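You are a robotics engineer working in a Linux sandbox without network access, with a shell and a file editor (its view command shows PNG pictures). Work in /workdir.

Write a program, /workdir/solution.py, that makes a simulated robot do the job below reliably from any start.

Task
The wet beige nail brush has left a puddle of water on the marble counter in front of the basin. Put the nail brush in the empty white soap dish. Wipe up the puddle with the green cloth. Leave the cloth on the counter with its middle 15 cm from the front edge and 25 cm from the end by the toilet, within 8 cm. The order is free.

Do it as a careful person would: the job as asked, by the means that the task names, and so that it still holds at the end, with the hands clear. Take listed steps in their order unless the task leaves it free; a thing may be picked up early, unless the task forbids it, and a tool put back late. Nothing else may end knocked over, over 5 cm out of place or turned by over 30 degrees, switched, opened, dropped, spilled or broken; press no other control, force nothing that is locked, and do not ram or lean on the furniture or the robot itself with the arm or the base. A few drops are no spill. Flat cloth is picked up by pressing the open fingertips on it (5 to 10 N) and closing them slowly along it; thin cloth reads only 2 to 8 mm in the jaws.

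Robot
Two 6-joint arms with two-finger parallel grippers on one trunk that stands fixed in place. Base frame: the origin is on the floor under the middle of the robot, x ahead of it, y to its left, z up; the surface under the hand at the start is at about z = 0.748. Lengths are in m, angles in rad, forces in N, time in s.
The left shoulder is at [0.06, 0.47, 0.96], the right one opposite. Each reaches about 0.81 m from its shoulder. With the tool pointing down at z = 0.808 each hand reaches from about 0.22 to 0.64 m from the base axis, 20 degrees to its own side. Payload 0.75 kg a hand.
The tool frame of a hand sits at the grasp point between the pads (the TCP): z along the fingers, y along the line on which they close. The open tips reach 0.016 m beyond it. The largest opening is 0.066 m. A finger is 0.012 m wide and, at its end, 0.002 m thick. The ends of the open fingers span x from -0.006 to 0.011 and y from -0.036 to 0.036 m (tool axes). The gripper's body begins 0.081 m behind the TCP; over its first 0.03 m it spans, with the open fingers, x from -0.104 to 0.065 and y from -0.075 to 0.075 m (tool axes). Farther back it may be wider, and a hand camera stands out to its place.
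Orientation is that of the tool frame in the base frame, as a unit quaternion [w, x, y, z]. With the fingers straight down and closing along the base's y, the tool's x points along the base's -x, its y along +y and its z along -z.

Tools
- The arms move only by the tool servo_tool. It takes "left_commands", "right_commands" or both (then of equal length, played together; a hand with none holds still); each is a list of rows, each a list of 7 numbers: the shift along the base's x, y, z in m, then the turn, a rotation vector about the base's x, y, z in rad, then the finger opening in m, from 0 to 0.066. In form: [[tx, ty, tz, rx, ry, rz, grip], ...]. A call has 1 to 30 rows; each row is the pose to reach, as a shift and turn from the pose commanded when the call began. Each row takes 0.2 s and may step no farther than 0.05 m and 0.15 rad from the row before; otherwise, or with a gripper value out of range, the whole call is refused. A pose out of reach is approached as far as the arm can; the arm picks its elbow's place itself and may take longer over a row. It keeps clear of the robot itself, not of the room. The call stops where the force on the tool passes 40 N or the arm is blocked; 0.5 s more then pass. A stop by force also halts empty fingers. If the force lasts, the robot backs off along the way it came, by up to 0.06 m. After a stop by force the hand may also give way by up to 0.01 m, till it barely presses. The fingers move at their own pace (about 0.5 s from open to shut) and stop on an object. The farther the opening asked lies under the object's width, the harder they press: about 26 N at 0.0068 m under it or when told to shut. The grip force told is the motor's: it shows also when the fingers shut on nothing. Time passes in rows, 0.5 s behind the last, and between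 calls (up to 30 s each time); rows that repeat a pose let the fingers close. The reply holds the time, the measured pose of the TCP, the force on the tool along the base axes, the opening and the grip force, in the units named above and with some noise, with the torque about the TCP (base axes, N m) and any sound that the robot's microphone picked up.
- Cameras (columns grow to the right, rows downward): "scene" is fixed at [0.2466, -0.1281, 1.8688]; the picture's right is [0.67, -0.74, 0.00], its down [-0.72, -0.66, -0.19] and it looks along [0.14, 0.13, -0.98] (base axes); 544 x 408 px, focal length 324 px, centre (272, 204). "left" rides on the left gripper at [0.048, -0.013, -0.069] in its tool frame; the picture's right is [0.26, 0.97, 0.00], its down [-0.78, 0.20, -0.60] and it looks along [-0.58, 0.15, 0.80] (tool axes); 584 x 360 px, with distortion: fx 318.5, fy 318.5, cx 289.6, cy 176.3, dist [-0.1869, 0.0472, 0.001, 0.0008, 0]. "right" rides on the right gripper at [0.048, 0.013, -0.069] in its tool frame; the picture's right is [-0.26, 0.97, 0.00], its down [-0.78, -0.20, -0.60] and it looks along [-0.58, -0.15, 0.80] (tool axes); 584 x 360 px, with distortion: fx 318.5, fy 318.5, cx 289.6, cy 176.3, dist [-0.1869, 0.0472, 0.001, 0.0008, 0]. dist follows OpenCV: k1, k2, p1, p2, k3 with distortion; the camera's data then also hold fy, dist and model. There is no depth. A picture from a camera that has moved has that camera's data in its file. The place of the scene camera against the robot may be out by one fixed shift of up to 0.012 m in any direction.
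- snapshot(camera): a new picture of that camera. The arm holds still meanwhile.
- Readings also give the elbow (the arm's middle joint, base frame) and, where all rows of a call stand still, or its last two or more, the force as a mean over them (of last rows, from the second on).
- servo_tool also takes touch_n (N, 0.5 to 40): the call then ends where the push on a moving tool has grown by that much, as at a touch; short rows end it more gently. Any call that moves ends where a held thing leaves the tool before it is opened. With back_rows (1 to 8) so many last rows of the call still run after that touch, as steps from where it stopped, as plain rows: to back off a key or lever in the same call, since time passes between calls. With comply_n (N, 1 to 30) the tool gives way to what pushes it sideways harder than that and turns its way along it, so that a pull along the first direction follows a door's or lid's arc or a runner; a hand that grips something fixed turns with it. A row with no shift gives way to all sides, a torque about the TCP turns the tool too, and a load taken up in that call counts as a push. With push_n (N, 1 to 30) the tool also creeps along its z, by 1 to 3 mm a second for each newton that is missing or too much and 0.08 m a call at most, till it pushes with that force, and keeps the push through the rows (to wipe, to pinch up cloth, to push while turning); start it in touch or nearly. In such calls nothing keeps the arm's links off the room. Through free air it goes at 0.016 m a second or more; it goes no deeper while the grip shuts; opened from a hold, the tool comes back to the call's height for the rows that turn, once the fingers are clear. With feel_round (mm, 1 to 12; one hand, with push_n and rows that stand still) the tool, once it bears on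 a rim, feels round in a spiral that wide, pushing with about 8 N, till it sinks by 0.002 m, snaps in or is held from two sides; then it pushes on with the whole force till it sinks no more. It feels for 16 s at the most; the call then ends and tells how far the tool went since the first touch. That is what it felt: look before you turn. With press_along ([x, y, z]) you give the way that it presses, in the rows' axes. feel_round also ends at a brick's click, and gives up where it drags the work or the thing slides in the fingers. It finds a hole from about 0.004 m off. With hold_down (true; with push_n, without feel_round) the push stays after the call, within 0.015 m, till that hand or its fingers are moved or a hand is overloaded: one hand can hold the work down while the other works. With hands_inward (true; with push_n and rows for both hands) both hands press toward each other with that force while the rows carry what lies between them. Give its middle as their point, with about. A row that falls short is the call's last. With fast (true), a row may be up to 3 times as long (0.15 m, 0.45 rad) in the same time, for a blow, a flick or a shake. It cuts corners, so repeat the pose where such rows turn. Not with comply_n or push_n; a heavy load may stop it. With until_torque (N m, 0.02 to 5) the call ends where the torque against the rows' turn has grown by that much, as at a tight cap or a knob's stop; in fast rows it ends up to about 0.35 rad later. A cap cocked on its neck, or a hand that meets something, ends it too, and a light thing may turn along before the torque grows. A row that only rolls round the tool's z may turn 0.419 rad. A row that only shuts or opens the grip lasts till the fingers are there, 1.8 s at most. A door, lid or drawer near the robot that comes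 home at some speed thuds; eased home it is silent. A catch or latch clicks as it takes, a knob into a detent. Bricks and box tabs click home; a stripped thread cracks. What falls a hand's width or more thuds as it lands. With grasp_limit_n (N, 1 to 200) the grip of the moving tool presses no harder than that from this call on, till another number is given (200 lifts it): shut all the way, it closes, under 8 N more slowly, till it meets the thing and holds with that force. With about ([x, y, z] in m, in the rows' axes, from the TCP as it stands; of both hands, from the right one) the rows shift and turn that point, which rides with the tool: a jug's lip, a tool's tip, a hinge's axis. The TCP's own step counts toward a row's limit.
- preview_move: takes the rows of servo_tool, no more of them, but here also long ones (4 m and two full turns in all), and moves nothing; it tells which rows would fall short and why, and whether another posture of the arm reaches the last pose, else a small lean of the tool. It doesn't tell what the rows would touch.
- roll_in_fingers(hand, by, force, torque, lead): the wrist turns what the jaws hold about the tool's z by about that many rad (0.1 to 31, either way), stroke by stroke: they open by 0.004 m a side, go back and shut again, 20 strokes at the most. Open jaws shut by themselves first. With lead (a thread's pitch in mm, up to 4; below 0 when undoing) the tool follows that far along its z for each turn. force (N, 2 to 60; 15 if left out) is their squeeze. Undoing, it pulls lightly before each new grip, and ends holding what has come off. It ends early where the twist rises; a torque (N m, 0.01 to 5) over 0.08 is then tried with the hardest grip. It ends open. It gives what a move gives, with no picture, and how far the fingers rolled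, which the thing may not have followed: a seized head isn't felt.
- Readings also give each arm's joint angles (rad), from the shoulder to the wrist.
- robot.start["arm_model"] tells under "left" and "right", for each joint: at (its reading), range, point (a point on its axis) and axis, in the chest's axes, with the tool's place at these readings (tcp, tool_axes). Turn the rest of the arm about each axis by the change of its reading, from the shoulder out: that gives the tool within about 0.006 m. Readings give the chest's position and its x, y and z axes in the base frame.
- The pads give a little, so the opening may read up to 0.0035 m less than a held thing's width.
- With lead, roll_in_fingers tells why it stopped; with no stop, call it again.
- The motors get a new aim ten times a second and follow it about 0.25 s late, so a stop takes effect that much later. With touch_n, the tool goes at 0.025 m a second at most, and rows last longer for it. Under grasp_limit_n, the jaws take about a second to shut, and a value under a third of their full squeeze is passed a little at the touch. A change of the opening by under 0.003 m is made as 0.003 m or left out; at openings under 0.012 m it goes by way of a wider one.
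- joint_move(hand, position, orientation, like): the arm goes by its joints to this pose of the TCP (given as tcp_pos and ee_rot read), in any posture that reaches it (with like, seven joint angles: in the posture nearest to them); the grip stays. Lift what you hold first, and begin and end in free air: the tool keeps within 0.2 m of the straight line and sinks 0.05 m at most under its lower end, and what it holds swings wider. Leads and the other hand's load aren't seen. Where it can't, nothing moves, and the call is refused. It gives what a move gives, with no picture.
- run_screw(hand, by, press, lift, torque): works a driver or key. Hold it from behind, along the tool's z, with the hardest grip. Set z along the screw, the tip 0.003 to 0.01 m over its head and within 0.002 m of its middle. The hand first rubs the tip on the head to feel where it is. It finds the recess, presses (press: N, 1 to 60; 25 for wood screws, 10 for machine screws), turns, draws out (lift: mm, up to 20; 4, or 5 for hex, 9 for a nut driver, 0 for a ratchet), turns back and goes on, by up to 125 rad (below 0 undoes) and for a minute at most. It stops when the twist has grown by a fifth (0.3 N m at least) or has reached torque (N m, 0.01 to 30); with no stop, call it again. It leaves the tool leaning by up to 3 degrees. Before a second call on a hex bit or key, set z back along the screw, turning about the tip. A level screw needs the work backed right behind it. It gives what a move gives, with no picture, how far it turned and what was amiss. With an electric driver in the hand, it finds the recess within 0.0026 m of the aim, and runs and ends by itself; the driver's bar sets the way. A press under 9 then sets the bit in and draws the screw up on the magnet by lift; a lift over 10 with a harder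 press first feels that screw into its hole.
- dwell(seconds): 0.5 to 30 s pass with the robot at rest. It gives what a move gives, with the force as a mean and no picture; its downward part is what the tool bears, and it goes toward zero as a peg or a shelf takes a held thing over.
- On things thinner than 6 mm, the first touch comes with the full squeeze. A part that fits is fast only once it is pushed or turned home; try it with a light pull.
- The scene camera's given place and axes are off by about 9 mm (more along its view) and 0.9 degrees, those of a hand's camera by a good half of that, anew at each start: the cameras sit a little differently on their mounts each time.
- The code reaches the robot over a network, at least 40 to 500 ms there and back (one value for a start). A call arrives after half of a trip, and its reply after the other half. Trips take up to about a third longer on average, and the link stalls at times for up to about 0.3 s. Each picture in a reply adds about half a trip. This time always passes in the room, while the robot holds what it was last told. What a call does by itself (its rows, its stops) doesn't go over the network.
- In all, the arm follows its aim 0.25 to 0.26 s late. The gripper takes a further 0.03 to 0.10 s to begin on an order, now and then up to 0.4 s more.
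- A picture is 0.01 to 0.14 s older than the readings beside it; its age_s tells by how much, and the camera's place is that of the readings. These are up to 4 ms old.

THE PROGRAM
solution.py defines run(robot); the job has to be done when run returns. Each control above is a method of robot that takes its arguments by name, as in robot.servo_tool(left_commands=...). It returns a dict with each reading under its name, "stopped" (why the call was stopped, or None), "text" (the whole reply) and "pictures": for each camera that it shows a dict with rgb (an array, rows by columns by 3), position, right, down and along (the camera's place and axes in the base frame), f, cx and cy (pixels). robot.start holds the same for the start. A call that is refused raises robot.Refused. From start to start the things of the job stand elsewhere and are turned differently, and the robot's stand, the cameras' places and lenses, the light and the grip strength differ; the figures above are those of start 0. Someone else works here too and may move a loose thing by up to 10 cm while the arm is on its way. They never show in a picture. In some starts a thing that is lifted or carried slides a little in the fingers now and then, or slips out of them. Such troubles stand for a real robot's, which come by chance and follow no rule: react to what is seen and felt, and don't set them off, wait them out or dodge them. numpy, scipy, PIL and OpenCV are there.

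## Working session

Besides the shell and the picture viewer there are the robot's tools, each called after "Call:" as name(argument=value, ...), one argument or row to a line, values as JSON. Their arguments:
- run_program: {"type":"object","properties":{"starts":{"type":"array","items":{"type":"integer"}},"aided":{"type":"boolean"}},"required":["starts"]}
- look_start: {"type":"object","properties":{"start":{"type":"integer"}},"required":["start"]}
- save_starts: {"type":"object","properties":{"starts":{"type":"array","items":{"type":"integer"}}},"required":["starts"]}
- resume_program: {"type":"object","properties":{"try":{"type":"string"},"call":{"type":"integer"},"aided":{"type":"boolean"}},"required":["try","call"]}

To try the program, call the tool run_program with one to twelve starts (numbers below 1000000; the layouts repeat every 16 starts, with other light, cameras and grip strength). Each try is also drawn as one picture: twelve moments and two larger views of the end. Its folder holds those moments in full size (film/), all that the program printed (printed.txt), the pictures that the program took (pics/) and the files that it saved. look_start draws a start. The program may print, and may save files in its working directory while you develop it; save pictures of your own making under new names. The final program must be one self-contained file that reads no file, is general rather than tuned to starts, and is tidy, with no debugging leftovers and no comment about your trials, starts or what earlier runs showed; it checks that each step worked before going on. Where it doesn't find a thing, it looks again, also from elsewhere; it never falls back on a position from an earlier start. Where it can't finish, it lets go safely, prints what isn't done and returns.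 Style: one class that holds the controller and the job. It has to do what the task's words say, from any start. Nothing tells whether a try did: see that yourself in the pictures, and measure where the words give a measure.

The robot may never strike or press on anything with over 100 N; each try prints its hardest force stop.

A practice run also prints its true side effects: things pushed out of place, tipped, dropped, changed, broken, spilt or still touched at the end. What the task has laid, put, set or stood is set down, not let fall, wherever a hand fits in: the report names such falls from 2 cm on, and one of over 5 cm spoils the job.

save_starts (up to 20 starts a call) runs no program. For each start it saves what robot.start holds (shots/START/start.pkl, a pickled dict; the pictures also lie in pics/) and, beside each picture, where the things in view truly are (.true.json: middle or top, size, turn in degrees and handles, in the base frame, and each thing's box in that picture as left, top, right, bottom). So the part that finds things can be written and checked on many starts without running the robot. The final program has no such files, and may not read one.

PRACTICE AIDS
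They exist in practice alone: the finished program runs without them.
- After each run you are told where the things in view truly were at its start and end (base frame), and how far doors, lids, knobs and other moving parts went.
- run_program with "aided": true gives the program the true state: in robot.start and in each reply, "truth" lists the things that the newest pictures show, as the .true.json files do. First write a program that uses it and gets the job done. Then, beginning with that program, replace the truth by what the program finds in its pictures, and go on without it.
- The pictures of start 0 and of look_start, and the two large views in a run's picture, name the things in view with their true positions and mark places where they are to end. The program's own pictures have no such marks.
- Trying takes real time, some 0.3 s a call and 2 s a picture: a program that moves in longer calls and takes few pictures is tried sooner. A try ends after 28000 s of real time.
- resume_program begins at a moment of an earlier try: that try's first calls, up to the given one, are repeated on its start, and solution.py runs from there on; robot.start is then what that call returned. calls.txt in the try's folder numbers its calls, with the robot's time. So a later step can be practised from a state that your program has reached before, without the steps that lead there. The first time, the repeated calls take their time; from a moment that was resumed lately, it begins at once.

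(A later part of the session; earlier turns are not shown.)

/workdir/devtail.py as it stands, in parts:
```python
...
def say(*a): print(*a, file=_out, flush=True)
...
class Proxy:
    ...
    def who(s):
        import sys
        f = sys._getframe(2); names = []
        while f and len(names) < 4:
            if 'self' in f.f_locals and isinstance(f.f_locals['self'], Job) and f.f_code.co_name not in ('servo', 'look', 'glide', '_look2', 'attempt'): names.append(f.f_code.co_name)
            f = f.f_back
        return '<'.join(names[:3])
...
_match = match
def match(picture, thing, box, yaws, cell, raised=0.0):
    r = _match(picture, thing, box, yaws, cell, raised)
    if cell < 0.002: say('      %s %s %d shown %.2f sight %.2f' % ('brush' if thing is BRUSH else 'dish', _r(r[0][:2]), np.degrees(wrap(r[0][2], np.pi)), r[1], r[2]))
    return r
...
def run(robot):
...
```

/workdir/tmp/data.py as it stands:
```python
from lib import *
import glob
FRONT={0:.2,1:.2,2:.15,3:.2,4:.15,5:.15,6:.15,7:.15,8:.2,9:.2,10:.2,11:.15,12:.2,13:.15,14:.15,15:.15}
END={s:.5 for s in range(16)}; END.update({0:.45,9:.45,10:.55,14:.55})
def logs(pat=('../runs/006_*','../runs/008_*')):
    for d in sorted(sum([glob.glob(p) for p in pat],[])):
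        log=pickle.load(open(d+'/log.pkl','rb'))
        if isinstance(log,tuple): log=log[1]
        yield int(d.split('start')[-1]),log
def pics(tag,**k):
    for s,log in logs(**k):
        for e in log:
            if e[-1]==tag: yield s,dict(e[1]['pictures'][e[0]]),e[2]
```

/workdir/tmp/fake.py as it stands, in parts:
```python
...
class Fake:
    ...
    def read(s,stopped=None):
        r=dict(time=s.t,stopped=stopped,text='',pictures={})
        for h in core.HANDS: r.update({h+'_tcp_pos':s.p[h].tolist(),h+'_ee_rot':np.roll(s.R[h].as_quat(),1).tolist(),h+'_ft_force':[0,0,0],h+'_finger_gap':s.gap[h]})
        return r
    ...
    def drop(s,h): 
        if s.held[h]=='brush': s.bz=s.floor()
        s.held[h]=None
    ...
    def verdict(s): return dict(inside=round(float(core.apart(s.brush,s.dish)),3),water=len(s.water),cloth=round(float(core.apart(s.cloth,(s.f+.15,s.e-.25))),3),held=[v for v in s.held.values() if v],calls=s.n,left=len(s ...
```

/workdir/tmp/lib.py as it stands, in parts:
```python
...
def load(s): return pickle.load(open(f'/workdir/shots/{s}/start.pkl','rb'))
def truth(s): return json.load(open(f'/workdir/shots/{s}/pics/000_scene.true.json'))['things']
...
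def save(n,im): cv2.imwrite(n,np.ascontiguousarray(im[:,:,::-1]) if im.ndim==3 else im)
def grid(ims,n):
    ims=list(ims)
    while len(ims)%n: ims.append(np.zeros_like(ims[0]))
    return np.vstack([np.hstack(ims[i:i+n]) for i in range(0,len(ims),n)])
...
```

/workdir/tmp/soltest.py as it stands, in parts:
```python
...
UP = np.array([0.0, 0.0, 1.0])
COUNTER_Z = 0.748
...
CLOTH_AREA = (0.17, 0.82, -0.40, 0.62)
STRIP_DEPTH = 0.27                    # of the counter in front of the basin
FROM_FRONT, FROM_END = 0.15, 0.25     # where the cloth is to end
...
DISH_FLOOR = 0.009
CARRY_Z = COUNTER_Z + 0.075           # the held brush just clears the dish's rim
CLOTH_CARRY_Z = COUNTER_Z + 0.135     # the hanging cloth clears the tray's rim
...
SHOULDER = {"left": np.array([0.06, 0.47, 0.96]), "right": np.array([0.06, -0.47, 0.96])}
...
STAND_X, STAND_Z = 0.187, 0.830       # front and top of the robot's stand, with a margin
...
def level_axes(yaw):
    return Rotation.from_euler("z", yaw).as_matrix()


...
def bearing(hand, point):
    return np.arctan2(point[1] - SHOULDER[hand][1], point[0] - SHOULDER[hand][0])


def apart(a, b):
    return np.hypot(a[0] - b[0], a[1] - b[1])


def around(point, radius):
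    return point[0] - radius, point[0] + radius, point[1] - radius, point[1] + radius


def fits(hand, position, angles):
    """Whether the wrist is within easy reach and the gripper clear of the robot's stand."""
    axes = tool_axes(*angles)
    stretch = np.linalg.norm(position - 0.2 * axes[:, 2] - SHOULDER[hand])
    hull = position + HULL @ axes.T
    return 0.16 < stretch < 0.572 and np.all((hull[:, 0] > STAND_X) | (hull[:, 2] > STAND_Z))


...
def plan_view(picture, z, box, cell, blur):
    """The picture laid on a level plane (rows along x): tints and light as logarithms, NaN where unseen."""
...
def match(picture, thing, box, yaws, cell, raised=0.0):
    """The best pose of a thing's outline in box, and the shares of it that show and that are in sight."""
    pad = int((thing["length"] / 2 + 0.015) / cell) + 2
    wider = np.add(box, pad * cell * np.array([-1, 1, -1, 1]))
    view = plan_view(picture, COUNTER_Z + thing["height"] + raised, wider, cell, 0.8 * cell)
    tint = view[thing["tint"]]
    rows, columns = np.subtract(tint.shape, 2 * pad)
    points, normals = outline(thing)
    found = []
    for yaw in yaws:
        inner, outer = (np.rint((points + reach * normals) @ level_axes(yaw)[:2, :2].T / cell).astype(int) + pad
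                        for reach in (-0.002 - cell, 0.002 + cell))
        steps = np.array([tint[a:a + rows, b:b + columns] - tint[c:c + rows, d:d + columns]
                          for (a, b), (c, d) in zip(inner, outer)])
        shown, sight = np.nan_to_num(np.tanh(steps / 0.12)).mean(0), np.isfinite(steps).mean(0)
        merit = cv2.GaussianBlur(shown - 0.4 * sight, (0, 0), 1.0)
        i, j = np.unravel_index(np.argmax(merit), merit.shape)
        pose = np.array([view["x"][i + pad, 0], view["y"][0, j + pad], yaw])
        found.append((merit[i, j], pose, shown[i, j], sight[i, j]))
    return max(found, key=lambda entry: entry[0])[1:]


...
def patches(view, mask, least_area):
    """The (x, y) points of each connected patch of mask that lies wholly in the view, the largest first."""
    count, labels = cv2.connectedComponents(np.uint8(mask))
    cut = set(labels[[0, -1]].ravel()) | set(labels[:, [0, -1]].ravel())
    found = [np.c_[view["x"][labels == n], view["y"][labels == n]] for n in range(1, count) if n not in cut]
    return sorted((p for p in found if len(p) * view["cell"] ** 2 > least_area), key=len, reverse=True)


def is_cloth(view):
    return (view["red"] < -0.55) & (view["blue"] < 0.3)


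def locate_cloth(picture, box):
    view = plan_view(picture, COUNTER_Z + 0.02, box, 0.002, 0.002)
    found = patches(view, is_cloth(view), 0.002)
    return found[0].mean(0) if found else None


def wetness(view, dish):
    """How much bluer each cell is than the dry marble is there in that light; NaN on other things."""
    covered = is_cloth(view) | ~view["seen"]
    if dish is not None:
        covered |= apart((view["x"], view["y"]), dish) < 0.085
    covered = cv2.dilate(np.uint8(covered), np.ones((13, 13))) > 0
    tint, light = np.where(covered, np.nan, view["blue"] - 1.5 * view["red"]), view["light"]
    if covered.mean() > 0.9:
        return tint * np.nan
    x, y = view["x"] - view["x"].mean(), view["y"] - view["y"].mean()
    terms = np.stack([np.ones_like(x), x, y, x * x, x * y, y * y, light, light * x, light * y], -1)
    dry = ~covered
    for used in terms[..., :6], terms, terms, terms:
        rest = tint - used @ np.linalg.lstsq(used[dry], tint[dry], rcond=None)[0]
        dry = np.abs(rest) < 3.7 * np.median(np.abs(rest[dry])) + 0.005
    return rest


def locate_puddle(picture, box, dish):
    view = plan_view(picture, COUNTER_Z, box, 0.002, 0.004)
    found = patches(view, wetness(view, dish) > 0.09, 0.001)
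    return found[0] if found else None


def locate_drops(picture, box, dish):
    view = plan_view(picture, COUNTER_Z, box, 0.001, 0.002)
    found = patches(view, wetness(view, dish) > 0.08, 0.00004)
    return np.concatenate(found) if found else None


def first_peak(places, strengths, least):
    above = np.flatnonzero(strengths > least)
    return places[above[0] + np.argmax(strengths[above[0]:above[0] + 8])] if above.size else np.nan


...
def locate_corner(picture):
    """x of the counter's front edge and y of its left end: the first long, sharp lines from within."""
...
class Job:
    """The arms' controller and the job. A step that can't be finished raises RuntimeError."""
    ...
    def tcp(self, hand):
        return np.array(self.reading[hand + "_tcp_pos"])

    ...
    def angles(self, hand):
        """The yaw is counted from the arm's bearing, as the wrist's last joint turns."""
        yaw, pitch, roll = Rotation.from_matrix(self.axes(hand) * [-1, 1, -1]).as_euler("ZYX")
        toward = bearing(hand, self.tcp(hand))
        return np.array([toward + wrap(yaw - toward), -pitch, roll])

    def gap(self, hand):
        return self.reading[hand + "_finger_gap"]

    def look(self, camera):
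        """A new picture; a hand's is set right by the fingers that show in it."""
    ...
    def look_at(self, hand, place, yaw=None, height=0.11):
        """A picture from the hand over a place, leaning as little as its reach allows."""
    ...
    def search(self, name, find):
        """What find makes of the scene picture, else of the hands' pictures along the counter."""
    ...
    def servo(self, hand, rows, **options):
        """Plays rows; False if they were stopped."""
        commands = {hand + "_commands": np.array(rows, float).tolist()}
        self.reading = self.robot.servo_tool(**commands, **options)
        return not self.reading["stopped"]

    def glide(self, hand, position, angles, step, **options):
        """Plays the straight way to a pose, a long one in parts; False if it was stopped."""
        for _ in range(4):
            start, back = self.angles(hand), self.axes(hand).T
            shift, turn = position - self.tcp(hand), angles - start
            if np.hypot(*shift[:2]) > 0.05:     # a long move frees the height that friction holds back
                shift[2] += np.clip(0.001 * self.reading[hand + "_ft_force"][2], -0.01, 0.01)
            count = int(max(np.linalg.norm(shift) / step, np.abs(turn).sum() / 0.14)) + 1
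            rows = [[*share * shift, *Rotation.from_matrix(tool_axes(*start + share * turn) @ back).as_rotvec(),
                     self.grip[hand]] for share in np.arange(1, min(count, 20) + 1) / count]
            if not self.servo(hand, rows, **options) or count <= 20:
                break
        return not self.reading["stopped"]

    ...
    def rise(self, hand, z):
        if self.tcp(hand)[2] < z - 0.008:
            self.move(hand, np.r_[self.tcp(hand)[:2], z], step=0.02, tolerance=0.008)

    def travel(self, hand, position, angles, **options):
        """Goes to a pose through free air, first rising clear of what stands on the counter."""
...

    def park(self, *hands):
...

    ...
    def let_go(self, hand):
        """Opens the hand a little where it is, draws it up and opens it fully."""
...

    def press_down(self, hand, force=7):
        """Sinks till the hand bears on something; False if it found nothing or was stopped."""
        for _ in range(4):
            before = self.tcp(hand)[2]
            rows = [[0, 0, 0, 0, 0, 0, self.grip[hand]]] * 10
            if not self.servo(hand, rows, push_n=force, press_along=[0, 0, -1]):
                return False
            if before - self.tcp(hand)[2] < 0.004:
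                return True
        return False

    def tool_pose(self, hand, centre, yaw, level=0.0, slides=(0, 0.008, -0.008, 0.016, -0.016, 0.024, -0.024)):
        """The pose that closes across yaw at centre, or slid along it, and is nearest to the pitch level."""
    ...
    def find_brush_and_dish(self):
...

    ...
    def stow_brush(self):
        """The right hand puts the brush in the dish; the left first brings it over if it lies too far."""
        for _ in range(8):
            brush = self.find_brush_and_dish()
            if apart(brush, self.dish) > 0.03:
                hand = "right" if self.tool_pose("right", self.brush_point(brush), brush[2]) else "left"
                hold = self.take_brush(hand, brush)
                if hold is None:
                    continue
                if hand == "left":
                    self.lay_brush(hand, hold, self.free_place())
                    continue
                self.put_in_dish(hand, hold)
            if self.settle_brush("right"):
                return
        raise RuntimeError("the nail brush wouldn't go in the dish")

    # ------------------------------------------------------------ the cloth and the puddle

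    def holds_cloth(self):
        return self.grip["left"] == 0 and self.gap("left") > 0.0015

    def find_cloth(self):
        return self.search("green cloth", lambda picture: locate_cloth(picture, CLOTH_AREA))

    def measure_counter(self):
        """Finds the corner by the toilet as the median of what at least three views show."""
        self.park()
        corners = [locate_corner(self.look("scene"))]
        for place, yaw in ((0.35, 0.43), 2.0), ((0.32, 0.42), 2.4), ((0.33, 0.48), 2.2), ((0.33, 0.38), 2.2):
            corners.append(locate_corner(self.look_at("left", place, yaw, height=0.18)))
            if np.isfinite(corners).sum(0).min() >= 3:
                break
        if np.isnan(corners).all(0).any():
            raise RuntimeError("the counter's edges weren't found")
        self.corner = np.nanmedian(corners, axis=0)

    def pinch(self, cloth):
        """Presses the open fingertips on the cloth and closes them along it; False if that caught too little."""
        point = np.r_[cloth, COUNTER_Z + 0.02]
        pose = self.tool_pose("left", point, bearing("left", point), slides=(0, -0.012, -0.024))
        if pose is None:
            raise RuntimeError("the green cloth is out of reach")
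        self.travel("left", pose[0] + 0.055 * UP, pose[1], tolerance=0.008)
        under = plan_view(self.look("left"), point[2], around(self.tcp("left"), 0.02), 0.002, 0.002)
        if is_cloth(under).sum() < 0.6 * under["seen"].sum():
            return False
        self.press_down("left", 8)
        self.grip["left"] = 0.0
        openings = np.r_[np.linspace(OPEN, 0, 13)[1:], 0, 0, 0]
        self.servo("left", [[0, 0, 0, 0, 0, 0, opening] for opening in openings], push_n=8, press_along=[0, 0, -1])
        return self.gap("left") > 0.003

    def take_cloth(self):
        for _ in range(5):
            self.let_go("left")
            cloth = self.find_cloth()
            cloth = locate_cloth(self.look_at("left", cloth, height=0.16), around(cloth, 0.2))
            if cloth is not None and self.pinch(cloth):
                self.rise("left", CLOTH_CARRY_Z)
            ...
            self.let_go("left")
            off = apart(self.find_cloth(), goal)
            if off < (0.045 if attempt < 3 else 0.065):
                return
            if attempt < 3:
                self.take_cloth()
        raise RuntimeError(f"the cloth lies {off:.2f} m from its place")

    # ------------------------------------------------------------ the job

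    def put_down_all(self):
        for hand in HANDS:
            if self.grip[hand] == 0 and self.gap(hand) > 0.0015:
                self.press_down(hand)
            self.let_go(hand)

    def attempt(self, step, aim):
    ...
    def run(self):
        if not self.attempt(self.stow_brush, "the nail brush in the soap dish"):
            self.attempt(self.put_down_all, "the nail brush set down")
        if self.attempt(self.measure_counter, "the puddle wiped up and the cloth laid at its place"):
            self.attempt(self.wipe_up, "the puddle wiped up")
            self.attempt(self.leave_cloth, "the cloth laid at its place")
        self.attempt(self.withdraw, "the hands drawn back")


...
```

```bash
cd /workdir && cp core.py tmp/core_013.py && python - <<'E'
s=open('core.py').read()
def rep(a,b,n=1):
    global s
    assert s.count(a)==n,(a,s.count(a))
    s=s.replace(a,b)
rep("CARRY_Z = COUNTER_Z + 0.075 ","CARRY_Z = COUNTER_Z + 0.078 ")
rep('''            if np.hypot(*shift[:2]) > 0.05:     # a long move frees the height that friction holds back
                shift[2] += np.clip(0.001 * self.reading[hand + "_ft_force"][2], -0.01, 0.01)
''','''            if np.hypot(*shift[:2]) > 0.05:
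                shift[2] += self.droop(hand, position)
''')
rep('''    def glide(self''','''    def droop(self, hand, position):
        """How much too low a long move would end: the arm sags with its reach, and its friction changes sides."""
        outward = apart(position, SHOULDER[hand]) - apart(self.tcp(hand), SHOULDER[hand])
        held_back = 0.0013 * np.clip(self.reading[hand + "_ft_force"][2], -10, 10)
        return held_back + 0.085 * outward - 0.007 * np.tanh(outward / 0.02) + 0.003

    def glide(self''')
old=s[s.index("    def holds_cloth(self)"):s.index("    # ------------------------------------------------------------ the job")]
new='''    def holds_cloth(self):
        return self.grip["left"] == 0 and self.gap("left") > 0.0015

    def find_cloth(self):
        cloth = self.search("green cloth", lambda picture: locate_cloth(picture, CLOTH_AREA))
        seen = locate_cloth(self.look_at("left", cloth, height=0.16), around(cloth, 0.2))
        return cloth if seen is None else seen

    def measure_counter(self):
        """Finds the corner by the toilet as the median of three views that show it, else of all."""
        self.park()
        corners = []
        for place, yaw in ((0.35, 0.43), 2.0), ((0.32, 0.42), 2.4), ((0.33, 0.48), 2.2), ((0.33, 0.38), 2.2):
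            corners.append(locate_corner(self.look_at("left", place, yaw, height=0.18)))
            if np.isfinite(corners).sum(0).min() >= 3:
                break
        else:
            self.park()
            corners.append(locate_corner(self.look("scene")))
        if np.isnan(corners).all(0).any():
            raise RuntimeError("the counter's edges weren't found")
        self.corner = np.nanmedian(corners, axis=0)

    def pinch(self, cloth):
        """Presses the open fingertips on the cloth and closes them along it; False if that caught too little."""
        point = np.r_[cloth, COUNTER_Z + 0.02]
        pose = self.tool_pose("left", point, bearing("left", point), slides=-0.012 * np.arange(5))
        if pose is None:
            raise RuntimeError("the green cloth is out of reach")
        self.travel("left", pose[0] + 0.055 * UP, pose[1], tolerance=0.008)
        under = plan_view(self.look("left"), point[2], around(self.tcp("left"), 0.02), 0.002, 0.002)
        if is_cloth(under).sum() < 0.6 * under["seen"].sum():
            return False
        self.press_down("left", 8)
        self.grip["left"] = 0.0
        for _ in range(2):
            openings = [*np.arange(self.gap("left") - 0.0055, 0, -0.0055), 0, 0, 0]
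            if self.press("left", [[0, 0, 0, 0, 0, 0, opening] for opening in openings], 8):
                break
        return self.gap("left") > 0.003

    def take_cloth(self):
        for _ in range(5):
            self.let_go("left")
            if self.pinch(self.find_cloth()):
                self.rise("left", CLOTH_CARRY_Z)
                if self.holds_cloth():
                    return
        raise RuntimeError("the green cloth couldn't be picked up")

    def bring_down(self, place):
        """Carries the hanging cloth past the basin's side and presses it on the counter at a place."""
        way = [(*place, CLOTH_CARRY_Z), (*place, COUNTER_Z + 0.065)]
        if self.tcp("left")[0] > place[0] + 0.15:
            way.insert(0, (place[0] + 0.05, self.tcp("left")[1], CLOTH_CARRY_Z))
        for position in way:
            if self.holds_cloth():
                self.move("left", np.array(position), (0, 0, 0), step=0.025, tolerance=0.02)
        if self.holds_cloth():
            self.press_down("left")

    def rub(self, places):
        """Draws the pressed cloth through places; False if it is no longer held."""
        if self.tcp("left")[2] > COUNTER_Z + 0.075:
            self.bring_down(places[0])
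        for place in places:
            shift = place - self.tcp("left")[:2]
            count = min(int(np.linalg.norm(shift) / 0.015) + 1, 30)
            if self.holds_cloth() and count > 1:
                self.press("left", [[*shift * i / count, 0, 0, 0, 0, 0] for i in range(1, count + 1)], 5)
        return self.holds_cloth()

    def strokes(self, water):
        """To and fro along the counter in lanes over the water, short of the dish, and then aside."""
        low, high = water.min(0), water.max(0)
        middle, half = (low[0] + high[0]) / 2, max((high[0] - low[0]) / 2 - 0.01, 0.012)
        left, right = high[1] + 0.055, low[1] - 0.055
        if self.dish is not None and abs(self.dish[0] - middle) < 0.17:
            right = max(right, self.dish[1] + 0.15)
        near, far = max(middle - half, STAND_X + 0.08), middle + half
        return np.array([(middle, left), (middle, right), (far, right), (far, left), (near, left), (near, right),
                         (middle, right), (middle, max(left, self.corner[1] - 0.15))])

    def find_puddle(self):
        front, end = self.corner
        strip = (front + 0.04, front + STRIP_DEPTH, -0.3, end - 0.03)
        puddle = self.search("puddle", lambda picture: locate_puddle(picture, strip, self.dish))
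        seen = locate_puddle(self.look_at("right", puddle.mean(0), height=0.15), around(puddle.mean(0), 0.1), self.dish)
        return puddle if seen is None else seen

    def wipe_up(self):
        water = puddle = self.find_puddle()
        for _ in range(5):
            self.park("right")
            if not self.holds_cloth():
                self.take_cloth()
            if self.rub(self.strokes(water)):
                water = locate_drops(self.look_at("right", puddle.mean(0), height=0.15), puddle, self.dish)
                if water is None:
                    return
        raise RuntimeError("some water is left")

    def leave_cloth(self):
        goal = self.corner + [FROM_FRONT, -FROM_END]
        self.park("right")
        for attempt in range(4):
            if self.holds_cloth():
                self.rub([goal])
            self.let_go("left")
            off = apart(self.find_cloth(), goal)
            if off < (0.04 if attempt < 3 else 0.06):
                return
            if attempt < 3:
                self.take_cloth()
        raise RuntimeError(f"the cloth lies {off:.2f} m from its place")

'''
s=s.replace(old,new)
rep('''def locate_drops(picture, box, dish):
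    view = plan_view(picture, COUNTER_Z, box, 0.001, 0.002)
    found = patches(view, wetness(view, dish) > 0.08, 0.00004)
    return np.concatenate(found) if found else None
''','''def locate_drops(picture, puddle, dish):
    """The points of what is left of a puddle, or None."""
    view = plan_view(picture, COUNTER_Z, around(puddle.mean(0), 0.1), 0.001, 0.002)
    found = [drop for drop in patches(view, wetness(view, dish) > 0.08, 0.00004)
             if apart(puddle.T, drop.mean(0)).min() < 0.025]
    return np.concatenate(found) if found else None
''')
rep('''    def press_down(self, hand, force=7):
        """Sinks till the hand bears on something; False if it found nothing or was stopped."""
        for _ in range(4):
            before = self.tcp(hand)[2]
            rows = [[0, 0, 0, 0, 0, 0, self.grip[hand]]] * 10
            if not self.servo(hand, rows, push_n=force, press_along=[0, 0, -1]):
                return False
            if before - self.tcp(hand)[2] < 0.004:
                return True
        return False
''','''    def press(self, hand, rows, force):
        return self.servo(hand, rows, push_n=force, press_along=[0, 0, -1])

    def press_down(self, hand, force=7):
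        """Sinks till the hand bears on something, or is stopped."""
        for _ in range(4):
            before = self.tcp(hand)[2]
            if not self.press(hand, [[0, 0, 0, 0, 0, 0, self.grip[hand]]] * 10, force) or before - self.tcp(hand)[2] < 0.004:
                return
''')
rep('''        raise RuntimeError("the nail brush wouldn't go in the dish")
''','''        raise RuntimeError("the nail brush wouldn't go in the dish")

    def check_brush(self):
        brush = self.find_brush_and_dish()
        if apart(brush, self.dish) > 0.03:
            self.stow_brush()
''')
rep('''        if not self.attempt(self.stow_brush, "the nail brush in the soap dish"):
            self.attempt(self.put_down_all, "the nail brush set down")
''','''        stowed = self.attempt(self.stow_brush, "the nail brush in the soap dish")
        self.attempt(self.put_down_all, "the nail brush set down")
''')
rep('''        self.attempt(self.withdraw''','''        if stowed:
            self.attempt(self.check_brush, "the nail brush in the soap dish")
        self.attempt(self.withdraw''')
open('core.py','w').write(s)
E
cat > main_trouble.py <<'E'
def MAIN(p):
    # forced troubles: brush laid 16 mm off, cloth dropped on the way, half a wipe, cloth left off its place
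    j = Job(p); n = dict(dish=0, drop=0, rub=0)
    sign = 1 if int(p.start['left_tcp_pos'][0] * 1e4) % 2 else -1
    lay = j.press_down
    def press_down(hand, force=7):
        if hand == 'right' and n['dish'] == 0:
            n['dish'] = 1; say('FORCED offset', sign)
            j.move(hand, j.tcp(hand) + sign * 0.017 * level_axes(j.angles(hand)[0])[:, 0] + 0.004 * UP, tolerance=0.003)
        lay(hand, force)
    j.press_down = press_down
    move = j.move
    def move2(hand, position, *a, **k):
        if hand == 'left' and j.holds_cloth() and position[0] < 0.5 and n['drop'] == 0:
            n['drop'] = 1; mid = j.tcp(hand) + (0.35 if sign > 0 else 0.7) * (position - j.tcp(hand)); move(hand, mid, *a, **k); say('FORCED drop')
            j.servo(hand, [[0, 0, 0, 0, 0, 0, 0.05]] * 4); j.servo(hand, [[0, 0, 0, 0, 0, 0, 0]]); return False
        return move(hand, position, *a, **k)
    j.move = move2
    rub = j.rub
    def rub2(places):
        if len(places) > 2 and n['rub'] == 0:
            places = places[[0, 1, 0, 7]] + [0.05, 0]; places[2:, 0] += 0.0; ok = rub(places[[0, 1, 3]]); n['rub'] = int(ok); return ok
        if len(places) == 1 and n['rub'] == 1:
            n['rub'] = 2; say('FORCED misplace'); return rub([places[0] + [-0.03, 0.06]])
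        return rub(places)
    j.rub = rub2
    j.run(); say('corner', j.corner); say('DONE')
E
sed -i "s/'glide', /'glide', 'press', /" devtail.py
cat core.py devtail.py main_trouble.py > tmp/soltest.py; cp tmp/soltest.py solution.py; cd tmp; for l in 1 2; do python -c "import fake,soltest; f=fake.Fake($l); soltest.run(f); print(f.verdict())"; grep -c . out.txt; grep "FORCED\|drops\|DONE\|Error" out.txt; done
```

```text
{'inside': 0.001, 'water': 127, 'cloth': 0.0, 'held': [], 'calls': 133, 'left': 0}
180
FORCED offset 1
FORCED drop
      locate_drops -> None
FORCED misplace
DONE
{'inside': 0.001, 'water': 120, 'cloth': 0.0, 'held': [], 'calls': 134, 'left': 0}
181
FORCED offset 1
FORCED drop
      locate_drops -> None
FORCED misplace
DONE
```

```bash
cd /workdir/tmp && grep -n "puddle\|drops" out.txt | cut -c1-150; cat > tw2.py <<'E'
from lib import *
import sys; sys.path.insert(0,'..'); import core as C
ims=[]
for i,(c,p,last,T,who) in enumerate(pickle.load(open('log.pkl','rb'))):
    if c=='right' and ('wipe_up' in who or 'find_puddle' in who):
        p['free']=np.float32(p['free']); v=C.plan_view(p,0.748,C.around((0.316,0.172),0.1),0.001,0.002); w=C.wetness(v,None)
        wi=cv2.applyColorMap(np.uint8(np.clip(np.nan_to_num(w)/0.2*128+128,0,255)),cv2.COLORMAP_JET)[::-1,::-1,::-1]
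        ims.append(np.hstack([cv2.resize(p['rgb'],(438,270)),cv2.resize(wi,(270,270))]))
save('v.png',grid(ims,2))
E
python tw2.py
```

```text
83: 55 snap scene #16 [search<find_puddle<wipe_up] []
84:      locate_puddle -> ('n', 1201, [0.28, 0.136], [0.352, 0.206])
87: 58 snap right #17 [look_at<find_puddle<wipe_up] []
88:      locate_puddle -> None
134:      locate_drops -> None
```

View /workdir/tmp/v.png

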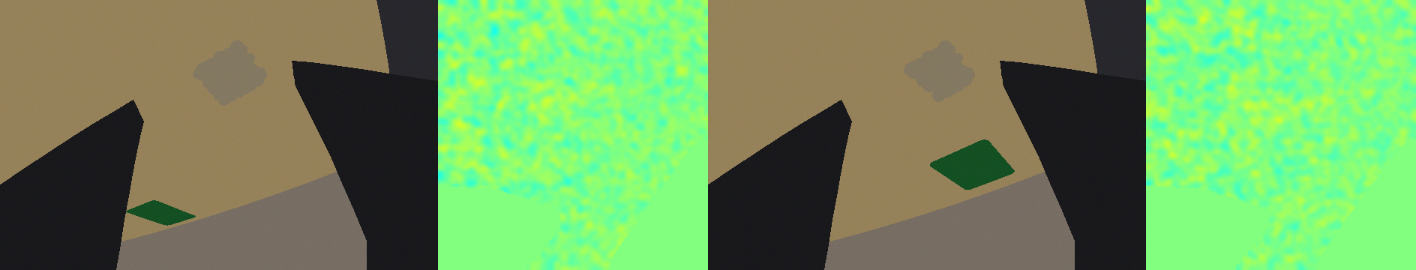

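```bash
cd /workdir && python - <<'E'
s=open('core.py').read()
def rep(a,b,n=1):
    global s
    assert s.count(a)==n,(a,s.count(a))
    s=s.replace(a,b)
old=s[s.index("def wetness"):s.index("def first_peak")]
new='''def wetness(view, dish, suspect=None):
    """How much bluer each cell is than dry marble is there in that light; NaN on other things.

    The dry marble's tint is fitted to the view, leaving out the suspect place and whatever stands out.
    """
    place = view["x"], view["y"]
    covered = is_cloth(view) | ~view["seen"] | (dish is not None and apart(place, dish) < 0.085)
    covered = cv2.dilate(np.uint8(covered), np.ones((13, 13))) > 0
    trusted = dry = ~covered & (suspect is None or apart(place, suspect) > 0.055)
    tint = np.where(covered, np.nan, view["blue"] - 1.5 * view["red"])
    if trusted.mean() < 0.1:
        return tint * np.nan
    x, y, light = (view[name] - view[name][trusted].mean() for name in ("x", "y", "light"))
    terms = np.stack([np.ones_like(x), x, y, x * x, x * y, y * y, light, light * x, light * y], -1)
    damping = np.diag([0, 0, 0, 0, 0, 0, 0.04, 0.004, 0.004]) ** 2 + 1e-12 * np.eye(9)
    for _ in range(4):
        used = terms[dry]
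        rest = tint - terms @ np.linalg.solve(used.T @ used + len(used) * damping, used.T @ tint[dry])
        dry = trusted & (np.abs(rest) < 3.7 * np.median(np.abs(rest[dry])) + 0.005)
    return rest


def locate_puddle(picture, box, dish, suspect=None):
    view = plan_view(picture, COUNTER_Z, box, 0.002, 0.004)
    found = patches(view, wetness(view, dish, suspect) > 0.09, 0.001)
    return found[0] if found else None


def locate_drops(picture, puddle, dish):
    """The points of what is left of a puddle, or None."""
    view = plan_view(picture, COUNTER_Z, around(puddle.mean(0), 0.11), 0.001, 0.002)
    found = [drop for drop in patches(view, wetness(view, dish, puddle.mean(0)) > 0.08, 0.00004)
             if apart(puddle.T, drop.mean(0)).min() < 0.025]
    return np.concatenate(found) if found else None


'''
s=s.replace(old,new)
rep('''        seen = locate_puddle(self.look_at("right", puddle.mean(0), height=0.15), around(puddle.mean(0), 0.1), self.dish)
''','''        middle = puddle.mean(0)
        seen = locate_puddle(self.look_at("right", middle, height=0.15), around(middle, 0.11), self.dish, middle)
''')
open('core.py','w').write(s)
E
cat core.py devtail.py main_trouble.py > tmp/soltest.py; cp tmp/soltest.py solution.py; cd tmp; for l in 1 2; do python -c "import fake,soltest; f=fake.Fake($l); soltest.run(f); print(f.verdict())"; grep "puddle ->\|drops\|DONE\|Error" out.txt; done; cat tv2.py; cat > tp.py <<'E'
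from lib import *
import sys,glob; sys.path.insert(0,'..'); import core as C
from data import *
n=0
for d in sorted(glob.glob('../runs/01[0-9]_*')):
    s=int(d.split('start')[-1]); f,e=FRONT[s%16],END[s%16]
    log=pickle.load(open(d+'/log.pkl','rb')); c,p,last,T,who=log[0]; p['free']=np.float32(p['free'])
    dish=T['soap dish']['centre'] if 'soap dish' in T else None
    w=C.locate_puddle(p,(f+.04,f+.27,-.3,e-.03),dish)
    print(d[8:],None if w is None else (len(w),((w.mean(0)-[f+.166,e-.328])*1000).round(),(np.ptp(w,axis=0)*1000).round()),end=' | ')
E
python tp.py
```

```text
{'inside': 0.001, 'water': 0, 'cloth': 0.0, 'held': [], 'calls': 145, 'left': 0}
      locate_puddle -> ('n', 1175, [0.332, 0.136], [0.4, 0.206])
      locate_puddle -> ('n', 1166, [0.33, 0.138], [0.4, 0.208])
      locate_drops -> ('n', 4003, [0.331, 0.136], [0.392, 0.207])
      locate_drops -> None
DONE
Not done: the nail brush in the soap dish (the place for the nail brush is out of reach).
{'inside': 0.001, 'water': 0, 'cloth': 0.0, 'held': [], 'calls': 164, 'left': 0}
      locate_puddle -> ('n', 1161, [0.282, 0.136], [0.35, 0.206])
      locate_puddle -> ('n', 1168, [0.282, 0.136], [0.35, 0.206])
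      locate_drops -> ('n', 4104, [0.281, 0.137], [0.343, 0.207])
      locate_drops -> None
DONE
import sys; sys.path.insert(0,'..')
from data import *
import core
from edge import tool
np.set_printoptions(precision=3,suppress=True)
cor={s:(p,l) for s,p,l in pics('corner')}
for s,p,last in pics('survey'):
    f,e=FRONT[s%16],END[s%16]; p['free']=np.ones(p['rgb'].shape[:2],np.float32)
    d=core.locate(p,core.DISH,core.WORK_AREA); w=core.locate_puddle(p,(f+0.04,f+0.29,-0.3,e-0.03),d)
    q,l=cor[s]; q['free']=core.free_view(q,*tool(l,'left'),0.066,None)
    print(s,'scene',np.array(core.locate_corner(p))-[f,e],'hand',np.array(core.locate_corner(q))-[f,e],'puddle',w.mean(0)-[f,e],np.ptp(w,axis=0),'cloth',core.locate_cloth(p,core.CLOTH_AREA)-[f+.488,e-.128])
010_start32 (812, array([16.,  2.]), array([58., 80.])) | 010_start41 (808, array([12., -1.]), array([60., 74.])) | 010_start45 (847, array([-1.,  2.]), array([66., 76.])) | 010_start46 (848, array([-3., 11.]), array([58., 80.])) | 011_start32 (816, array([16.,  2.]), array([58., 80.])) | 011_start48 (800, array([ 10., -18.]), array([60., 72.])) | 011_start49 (840, array([ 15., -15.]), array([60., 74.])) | 011_start50 (797, array([-18., -24.]), array([60., 74.])) | 011_start51 (861, array([-9., -6.]), array([64., 78.])) | 011_start52 (875, array([-2., -4.]), array([62., 80.])) | 011_start53 (808, array([18.,  5.]), array([58., 76.])) | 011_start54 (827, array([23., -7.]), array([60., 76.])) | 012_start32 (800, array([16.,  2.]), array([56., 80.])) | 012_start48 (800, array([ 10., -18.]), array([60., 72.])) | 012_start49 (838, array([ 15., -15.]), array([60., 74.])) | 012_start50 (797, array([-18., -24.]), array([60., 74.])) | 012_start51 (861, array([-9., -6.]), array([64., 78.])) | 012_start52 (872, array([-2., -4.]),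 array([62., 78.])) | 012_start53 (808, array([18.,  5.]), array([58., 76.])) | 012_start54 (825, array([23., -7.]), array([60., 76.])) | 013_start55 (747, array([-9., 15.]), array([56., 74.])) | 013_start56 (740, array([ 21., -11.]), array([58., 74.])) | 013_start57 (838, array([ 5., 15.]), array([58., 78.])) | 013_start58 (1154, array([-31., -10.]), array([104.,  86.])) | 
```

```bash
cd /workdir/tmp && sed -n 18,48p out.txt | cut -c1-140; python -c "
from lib import *
for s in range(16):
    T={t['name']:t for t in truth(s)}; d=T['soap dish']; b=T['nail brush']
    print(s,d.get('centre',d.get('top'))[:2],d['yaw'],b['centre'][:2],b['yaw'])
"
```

```text
 13 snap right #5 [side_view<put_in_dish<stow_brush] []
 14  17.6 r n13 d[-0.056, -0.242, -0.01] -> [0.2849, -0.219, 0.8164] [85, 0, 0] F[0.0, 0.0, 0.0] gap 0.0350    [move<carry<put_in_dish] 0s
 15  18.3 r n1  d[0.0, 0.0, 0.01] -> [0.2849, -0.219, 0.826] [85, 0, 0] F[0.0, 0.0, 0.0] gap 0.0350    [move<carry<put_in_dish] 0s
 16 snap right #6 [dish_from_beside<put_in_dish<stow_brush] []
      dish [0.384, -0.219] 85 shown 0.47 sight 0.47
 17  19.6 r n4  d[0.099, -0.001, 0.002] -> [0.3839, -0.22, 0.8281] [85, 0, 0] F[0.0, 0.0, 0.0] gap 0.0350    [move<carry<hover] 0s
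 18  20.5 r n2  d[0.0, 0.0, -0.019] -> [0.3839, -0.22, 0.809] [85, 0, 0] F[0.0, 0.0, 0.0] gap 0.0350    [move<hover<put_in_dish] 0s
 19 snap right #7 [put_in_dish<stow_brush<run] []
      dish [0.384, -0.225] 85 shown 0.25 sight 0.25
FORCED offset 1
 20  21.2 r n1  d[0.001, 0.017, 0.004] -> [0.3853, -0.203, 0.813] [85, 0, 0] F[0.0, 0.0, 0.0] gap 0.0350    [move<put_in_dish<stow_brush] 0s
 21  23.7 r n10 d[0.0, 0.0, 0.0] -> [0.3853, -0.203, 0.787] [85, 0, 0] F[0.0, 0.0, 0.0] gap 0.0350    [press_down<put_in_dish<stow_brush] 0s
 22  26.2 r n10 d[0.0, 0.0, 0.0] -> [0.3853, -0.203, 0.787] [85, 0, 0] F[0.0, 0.0, 0.0] gap 0.0350    [press_down<put_in_dish<stow_brush] 0s
 23  26.9 r n1  d[0.0, 0.0, 0.0] -> [0.3853, -0.203, 0.787] [85, 0, 0] F[0.0, 0.0, 0.0] gap 0.0530    [set_grip<let_go<put_in_dish] 0s
 24  28.0 r n3  d[0.0, 0.0, 0.04] -> [0.3853, -0.203, 0.827] [85, 0, 0] F[0.0, 0.0, 0.0] gap 0.0530    [move<rise<let_go] 0s
 25  28.7 r n1  d[0.0, 0.0, 0.0] -> [0.3853, -0.203, 0.827] [85, 0, 0] F[0.0, 0.0, 0.0] gap 0.0660    [set_grip<let_go<put_in_dish] 0s
 26  29.6 r n2  d[0.0, 0.0, 0.031] -> [0.3853, -0.203, 0.858] [85, 0, 0] F[0.0, 0.0, 0.0] gap 0.0660    [move<rise<travel] 0s
 27  30.5 r n2  d[-0.004, -0.064, 0.036] -> [0.3811, -0.2673, 0.8943] [85, 0, 0] F[0.0, 0.0, 0.0] gap 0.0660    [move<travel<look_at] 0s
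 28 snap right #8 [look_at<settle_brush<stow_brush] []
      dish [0.385, -0.22] 84 shown 0.91 sight 1.00
      brush [0.385, -0.203] 85 shown 0.97 sight 1.00
      dish [0.385, -0.203] 85 shown 0.97 sight 1.00
      dish [0.385, -0.203] 85 shown 0.87 sight 1.00
      dish [0.386, -0.197] 85 shown 0.78 sight 1.00
      dish [0.386, -0.193] 85 shown 0.74 sight 1.00
      lies_in -> 0.0
 29  31.2 r n1  d[-0.0, 0.015, 0.003] -> [0.3811, -0.2528, 0.897] [85, 0, 0] F[0.0, 0.0, 0.0] gap 0.0660    [move<travel<take_brush] 0s
 30 snap right #9 [take_brush<settle_brush<stow_brush] []
      brush [0.385, -0.203] 85 shown 0.97 sight 1.00
 31  32.7 r n5  d[0.004, 0.05, -0.071] -> [0.385, -0.203, 0.8263] [85, 0, 0] F[0.0, 0.0, 0.0] gap 0.0660    [move<travel<take_brush] 0s
 32 snap right #10 [take_brush<settle_brush<stow_brush] []
0 [0.382, -0.428] -174.0 [0.248, -0.259] -167.0
1 [0.473, -0.387] -145.0 [0.346, -0.138] -53.0
2 [0.385, -0.219] 85.0 [0.341, 0.023] 164.0
3 [0.394, -0.239] -96.0 [0.364, 0.041] -26.0
4 [0.391, -0.265] 115.0 [0.34, -0.067] 111.0
5 [0.408, -0.257] -155.0 [0.344, -0.006] -170.0
6 [0.42, -0.214] -43.0 [0.268, 0.01] 42.0
7 [0.376, -0.289] 80.0 [0.374, -0.097] -129.0
8 [0.43, -0.23] 64.0 [0.444, -0.028] 93.0
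9 [0.438, -0.354] -119.0 [0.237, -0.372] 135.0
10 [0.447, -0.309] 157.0 [0.441, -0.163] 159.0
11 [0.249, -0.108] 6.0 [0.295, 0.073] 163.0
12 [0.355, -0.465] -141.0 [0.357, -0.268] 58.0
13 [0.276, -0.432] -145.0 [0.236, -0.161] -51.0
14 [0.424, -0.157] -155.0 [0.346, 0.073] -129.0
15 [0.369, -0.226] 22.0 [0.33, -0.093] 13.0
```

```bash
cd /workdir/tmp && sed -n 48,75p out.txt | cut -c1-140; python - <<'E'
import sys; sys.path.insert(0,'..'); import core as C, numpy as np
for p in ([0.385,-0.22,0.787],[0.385,-0.203,0.787]):
  for pitch in (0,0.1,0.2):
    print([C.fits('right',np.array(p),(np.radians(85),pitch,r)) for r in (-.25,0,.25)])
E
```

```text
 32 snap right #10 [take_brush<settle_brush<stow_brush] []
      brush [0.385, -0.203] 84 shown 0.81 sight 0.83
 33  34.2 r n5  d[0.0, 0.0, -0.039] -> [0.385, -0.203, 0.787] [85, 0, 0] F[0.0, 0.0, 0.0] gap 0.0660    [move<take_brush<settle_brush] 0s
 34 snap right #11 [take_brush<settle_brush<stow_brush] []
      brush [0.385, -0.203] 86 shown 0.83 sight 0.86
 35  34.9 r n1  d[0.0, 0.0, 0.0] -> [0.385, -0.203, 0.787] [85, 0, 0] F[0.0, 0.0, 0.0] gap 0.0350    [set_grip<lift_brush<take_brush] 0s
 36  35.8 r n2  d[0.0, 0.0, 0.039] -> [0.385, -0.203, 0.826] [85, 0, 0] F[0.0, 0.0, 0.0] gap 0.0350    [move<rise<lift_brush] 0s
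 37  36.5 r n1  d[0.0, -0.017, 0.0] -> [0.385, -0.22, 0.826] [86, 0, 0] F[0.0, 0.0, 0.0] gap 0.0350    [move<carry<hover] 0s
 38  37.4 r n2  d[0.0, 0.0, -0.017] -> [0.385, -0.22, 0.809] [86, 0, 0] F[0.0, 0.0, 0.0] gap 0.0350    [move<hover<lay_brush] 0s
 39  39.9 r n10 d[0.0, 0.0, 0.0] -> [0.385, -0.22, 0.787] [86, 0, 0] F[0.0, 0.0, 0.0] gap 0.0350    [press_down<lay_brush<settle_brush] 0s
 40  42.4 r n10 d[0.0, 0.0, 0.0] -> [0.385, -0.22, 0.787] [86, 0, 0] F[0.0, 0.0, 0.0] gap 0.0350    [press_down<lay_brush<settle_brush] 0s
 41  43.1 r n1  d[0.0, 0.0, 0.0] -> [0.385, -0.22, 0.787] [86, 0, 0] F[0.0, 0.0, 0.0] gap 0.0530    [set_grip<let_go<lay_brush] 0s
 42  44.2 r n3  d[0.0, 0.0, 0.04] -> [0.385, -0.22, 0.827] [86, 0, 0] F[0.0, 0.0, 0.0] gap 0.0530    [move<rise<let_go] 0s
 43  44.9 r n1  d[0.0, 0.0, 0.0] -> [0.385, -0.22, 0.827] [86, 0, 0] F[0.0, 0.0, 0.0] gap 0.0660    [set_grip<let_go<lay_brush] 0s
 44  45.8 r n2  d[0.0, 0.0, 0.031] -> [0.385, -0.22, 0.858] [86, 0, 0] F[0.0, 0.0, 0.0] gap 0.0660    [move<rise<travel] 0s
 45  46.7 r n2  d[-0.004, -0.047, 0.03] -> [0.3811, -0.2673, 0.888] [85, 0, 0] F[0.0, 0.0, 0.0] gap 0.0660    [move<travel<look_at] 0s
 46 snap right #12 [look_at<settle_brush<stow_brush] []
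      dish [0.385, -0.219] 84 shown 0.98 sight 1.00
      brush [0.385, -0.22] 86 shown 0.98 sight 1.00
      dish [0.385, -0.22] 86 shown 0.98 sight 1.00
      dish [0.385, -0.221] 86 shown 0.86 sight 1.00
      dish [0.385, -0.214] 86 shown 0.77 sight 1.00
      dish [0.386, -0.211] 86 shown 0.73 sight 1.00
      lies_in -> 1.0
 47  49.4 r n11 d[-0.081, -0.373, 0.115] -> [0.3, -0.64, 1.0027] [0, 0, 0] F[0.0, 0.0, 0.0] gap 0.0660    [move<travel<park] 0s
 48  52.9 l n15 d[0.084, -0.164, -0.042] -> [0.3837, 0.3563, 0.9623] [114, 0, 0] F[0.0, 0.0, 0.0] gap 0.0660    [move<travel<look_at] 0s
 49 snap left #13 [look_at<measure_counter<run] []
      locate_corner -> [0.15, 0.5]
[np.True_, np.True_, np.True_]
[np.True_, np.True_, np.True_]
[np.True_, np.True_, np.True_]
[np.True_, np.True_, np.True_]
[np.True_, np.True_, np.True_]
[np.True_, np.True_, np.True_]
```

```bash
cd /workdir/tmp && sed -n '/check_brush/,$p' out.txt | cut -c1-140 | head -50
```

```text
145 snap scene #33 [search<find_brush_and_dish<check_brush] []
      dish [0.301, 0.25] -90 shown 0.79 sight 1.00
146 snap scene #34 [search<find_brush_and_dish<check_brush] []
      brush [0.384, -0.224] 86 shown 0.95 sight 1.00
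147 snap scene #35 [search<find_brush_and_dish<stow_brush] []
      dish [0.301, 0.25] -90 shown 0.81 sight 1.00
148 snap scene #36 [search<find_brush_and_dish<stow_brush] []
      brush [0.384, -0.224] 86 shown 0.95 sight 1.00
149 206.2 r n11 d[0.081, 0.366, -0.094] -> [0.3814, -0.2739, 0.891] [87, 0, 0] F[0.0, 0.0, 0.0] gap 0.0660    [move<travel<take_brush] 0s
150 snap right #37 [take_brush<stow_brush<check_brush] []
      brush [0.386, -0.215] 86 shown 0.96 sight 1.00
151 207.7 r n5  d[0.005, 0.059, -0.073] -> [0.386, -0.215, 0.8175] [87, 0, 0] F[0.0, 0.0, 0.0] gap 0.0660    [move<travel<take_brush] 0s
152 snap right #38 [take_brush<stow_brush<check_brush] []
      brush [0.387, -0.212] 86 shown 0.81 sight 0.83
153 209.2 r n5  d[0.0, 0.0, -0.04] -> [0.386, -0.215, 0.778] [87, 0, 0] F[0.0, 0.0, 0.0] gap 0.0660    [move<take_brush<stow_brush] 0s
154 snap right #39 [take_brush<stow_brush<check_brush] []
      brush [0.387, -0.208] 86 shown 0.70 sight 0.94
155 209.9 r n1  d[0.0, 0.0, 0.0] -> [0.386, -0.215, 0.778] [87, 0, 0] F[0.0, 0.0, 0.0] gap 0.0350    [set_grip<lift_brush<take_brush] 0s
156 211.0 r n3  d[0.0, 0.0, 0.048] -> [0.386, -0.215, 0.826] [87, 0, 0] F[0.0, 0.0, 0.0] gap 0.0350    [move<rise<lift_brush] 0s
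157 213.5 r n10 d[0.0, 0.0, 0.0] -> [0.386, -0.215, 0.786] [87, 0, 0] F[0.0, 0.0, 0.0] gap 0.0350    [press_down<put_down_all<withdraw] 0s
158 216.0 r n10 d[0.0, 0.0, 0.0] -> [0.386, -0.215, 0.778] [87, 0, 0] F[0.0, 0.0, 0.0] gap 0.0350    [press_down<put_down_all<withdraw] 0s
159 218.5 r n10 d[0.0, 0.0, 0.0] -> [0.386, -0.215, 0.778] [87, 0, 0] F[0.0, 0.0, 0.0] gap 0.0350    [press_down<put_down_all<withdraw] 0s
160 219.2 r n1  d[0.0, 0.0, 0.0] -> [0.386, -0.215, 0.778] [87, 0, 0] F[0.0, 0.0, 0.0] gap 0.0530    [set_grip<let_go<put_down_all] 0s
161 220.3 r n3  d[0.0, 0.0, 0.04] -> [0.386, -0.215, 0.818] [87, 0, 0] F[0.0, 0.0, 0.0] gap 0.0530    [move<rise<let_go] 0s
162 221.0 r n1  d[0.0, 0.0, 0.0] -> [0.386, -0.215, 0.818] [87, 0, 0] F[0.0, 0.0, 0.0] gap 0.0660    [set_grip<let_go<put_down_all] 0s
163 221.9 r n2  d[0.0, 0.0, 0.04] -> [0.386, -0.215, 0.858] [87, 0, 0] F[0.0, 0.0, 0.0] gap 0.0660    [move<rise<travel] 0s
164 224.8 r n12 d[-0.086, -0.425, 0.142] -> [0.3, -0.64, 0.9998] [0, 0, 0] F[0.0, 0.0, 0.0] gap 0.0660    [move<travel<park] 0s
corner [0.15 0.5 ]
DONE
```

```bash
cd /workdir && python - <<'E'
s=open('core.py').read()
a='''    tint = view[thing["tint"]]
'''
b='''    tint = np.where(cv2.dilate(np.uint8(is_cloth(view)), np.ones((5, 5))), np.nan, view[thing["tint"]])
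'''
assert a in s; s=s.replace(a,b)
c=s[s.index("def is_cloth"):s.index("def locate_cloth")]
s=s.replace(c,''); s=s.replace("def match(",c+"def match(")
open('core.py','w').write(s)
E
cat core.py devtail.py main_trouble.py > tmp/soltest.py; cp tmp/soltest.py solution.py; cd tmp; for l in 2; do python -c "import fake,soltest; f=fake.Fake($l); soltest.run(f); print(f.verdict())"; tail -6 out.txt; done; python - <<'E'
from lib import *
import sys,glob; sys.path.insert(0,'..'); import core as C
for d in sorted(glob.glob('../runs/013_*')):
    log=pickle.load(open(d+'/log.pkl','rb')); c,p,last,T,who=log[-1]; p['free']=np.float32(p['free'])
    for th in C.DISH,C.BRUSH:
        pose,_,_=C.match(p,th,C.WORK_AREA,np.radians(np.arange(0,180,10)),0.003)
        print(d[-2:],c,C.match(p,th,C.around(pose,0.008),pose[2]+np.radians(np.arange(-9,10,1.5)),0.001),T['nail brush']['centre'])
E
python -c "
import pickle
for s in (59,60,61,62): print(s%16, int(pickle.load(open(f'/workdir/shots/{s%16}/start.pkl','rb'))['left_tcp_pos'][0]*1e4)%2)"
```

```text
{'inside': 0.001, 'water': 0, 'cloth': 0.0, 'held': [], 'calls': 146, 'left': 0}
145 snap scene #33 [search<find_brush_and_dish<check_brush] []
      dish [0.385, -0.219] 84 shown 0.96 sight 1.00
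146 snap scene #34 [search<find_brush_and_dish<check_brush] []
      brush [0.384, -0.224] 86 shown 0.95 sight 1.00
corner [0.15 0.5 ]
DONE
55 scene (array([ 0.358     , -0.275     ,  1.37008346]), np.float32(0.77219033), np.float64(1.0)) [0.378, -0.291, 0.774]
55 scene (array([ 0.367     , -0.281     ,  1.37008346]), np.float32(0.5688625), np.float64(1.0)) [0.378, -0.291, 0.774]
56 scene (array([ 0.445     , -0.234     ,  1.09955743]), np.float32(0.87274814), np.float64(1.0)) [0.439, -0.227, 0.774]
56 scene (array([ 0.46      , -0.238     ,  1.09955743]), np.float32(0.6130204), np.float64(1.0)) [0.439, -0.227, 0.774]
57 scene (array([ 0.433     , -0.344     ,  1.02101761]), np.float32(0.76737493), np.float64(1.0)) [0.442, -0.355, 0.774]
57 scene (array([ 0.443     , -0.348     ,  0.96865773]), np.float32(0.7342213), np.float64(1.0)) [0.442, -0.355, 0.774]
58 scene (array([ 0.425     , -0.341     ,  2.84488668]), np.float32(0.7418813), np.float64(1.0)) [0.449, -0.312, 0.774]
58 scene (array([ 0.429     , -0.334     ,  2.71398699]), np.float32(0.7244187), np.float64(1.0)) [0.449, -0.312, 0.774]
11 1
12 0
13 1
14 0
```

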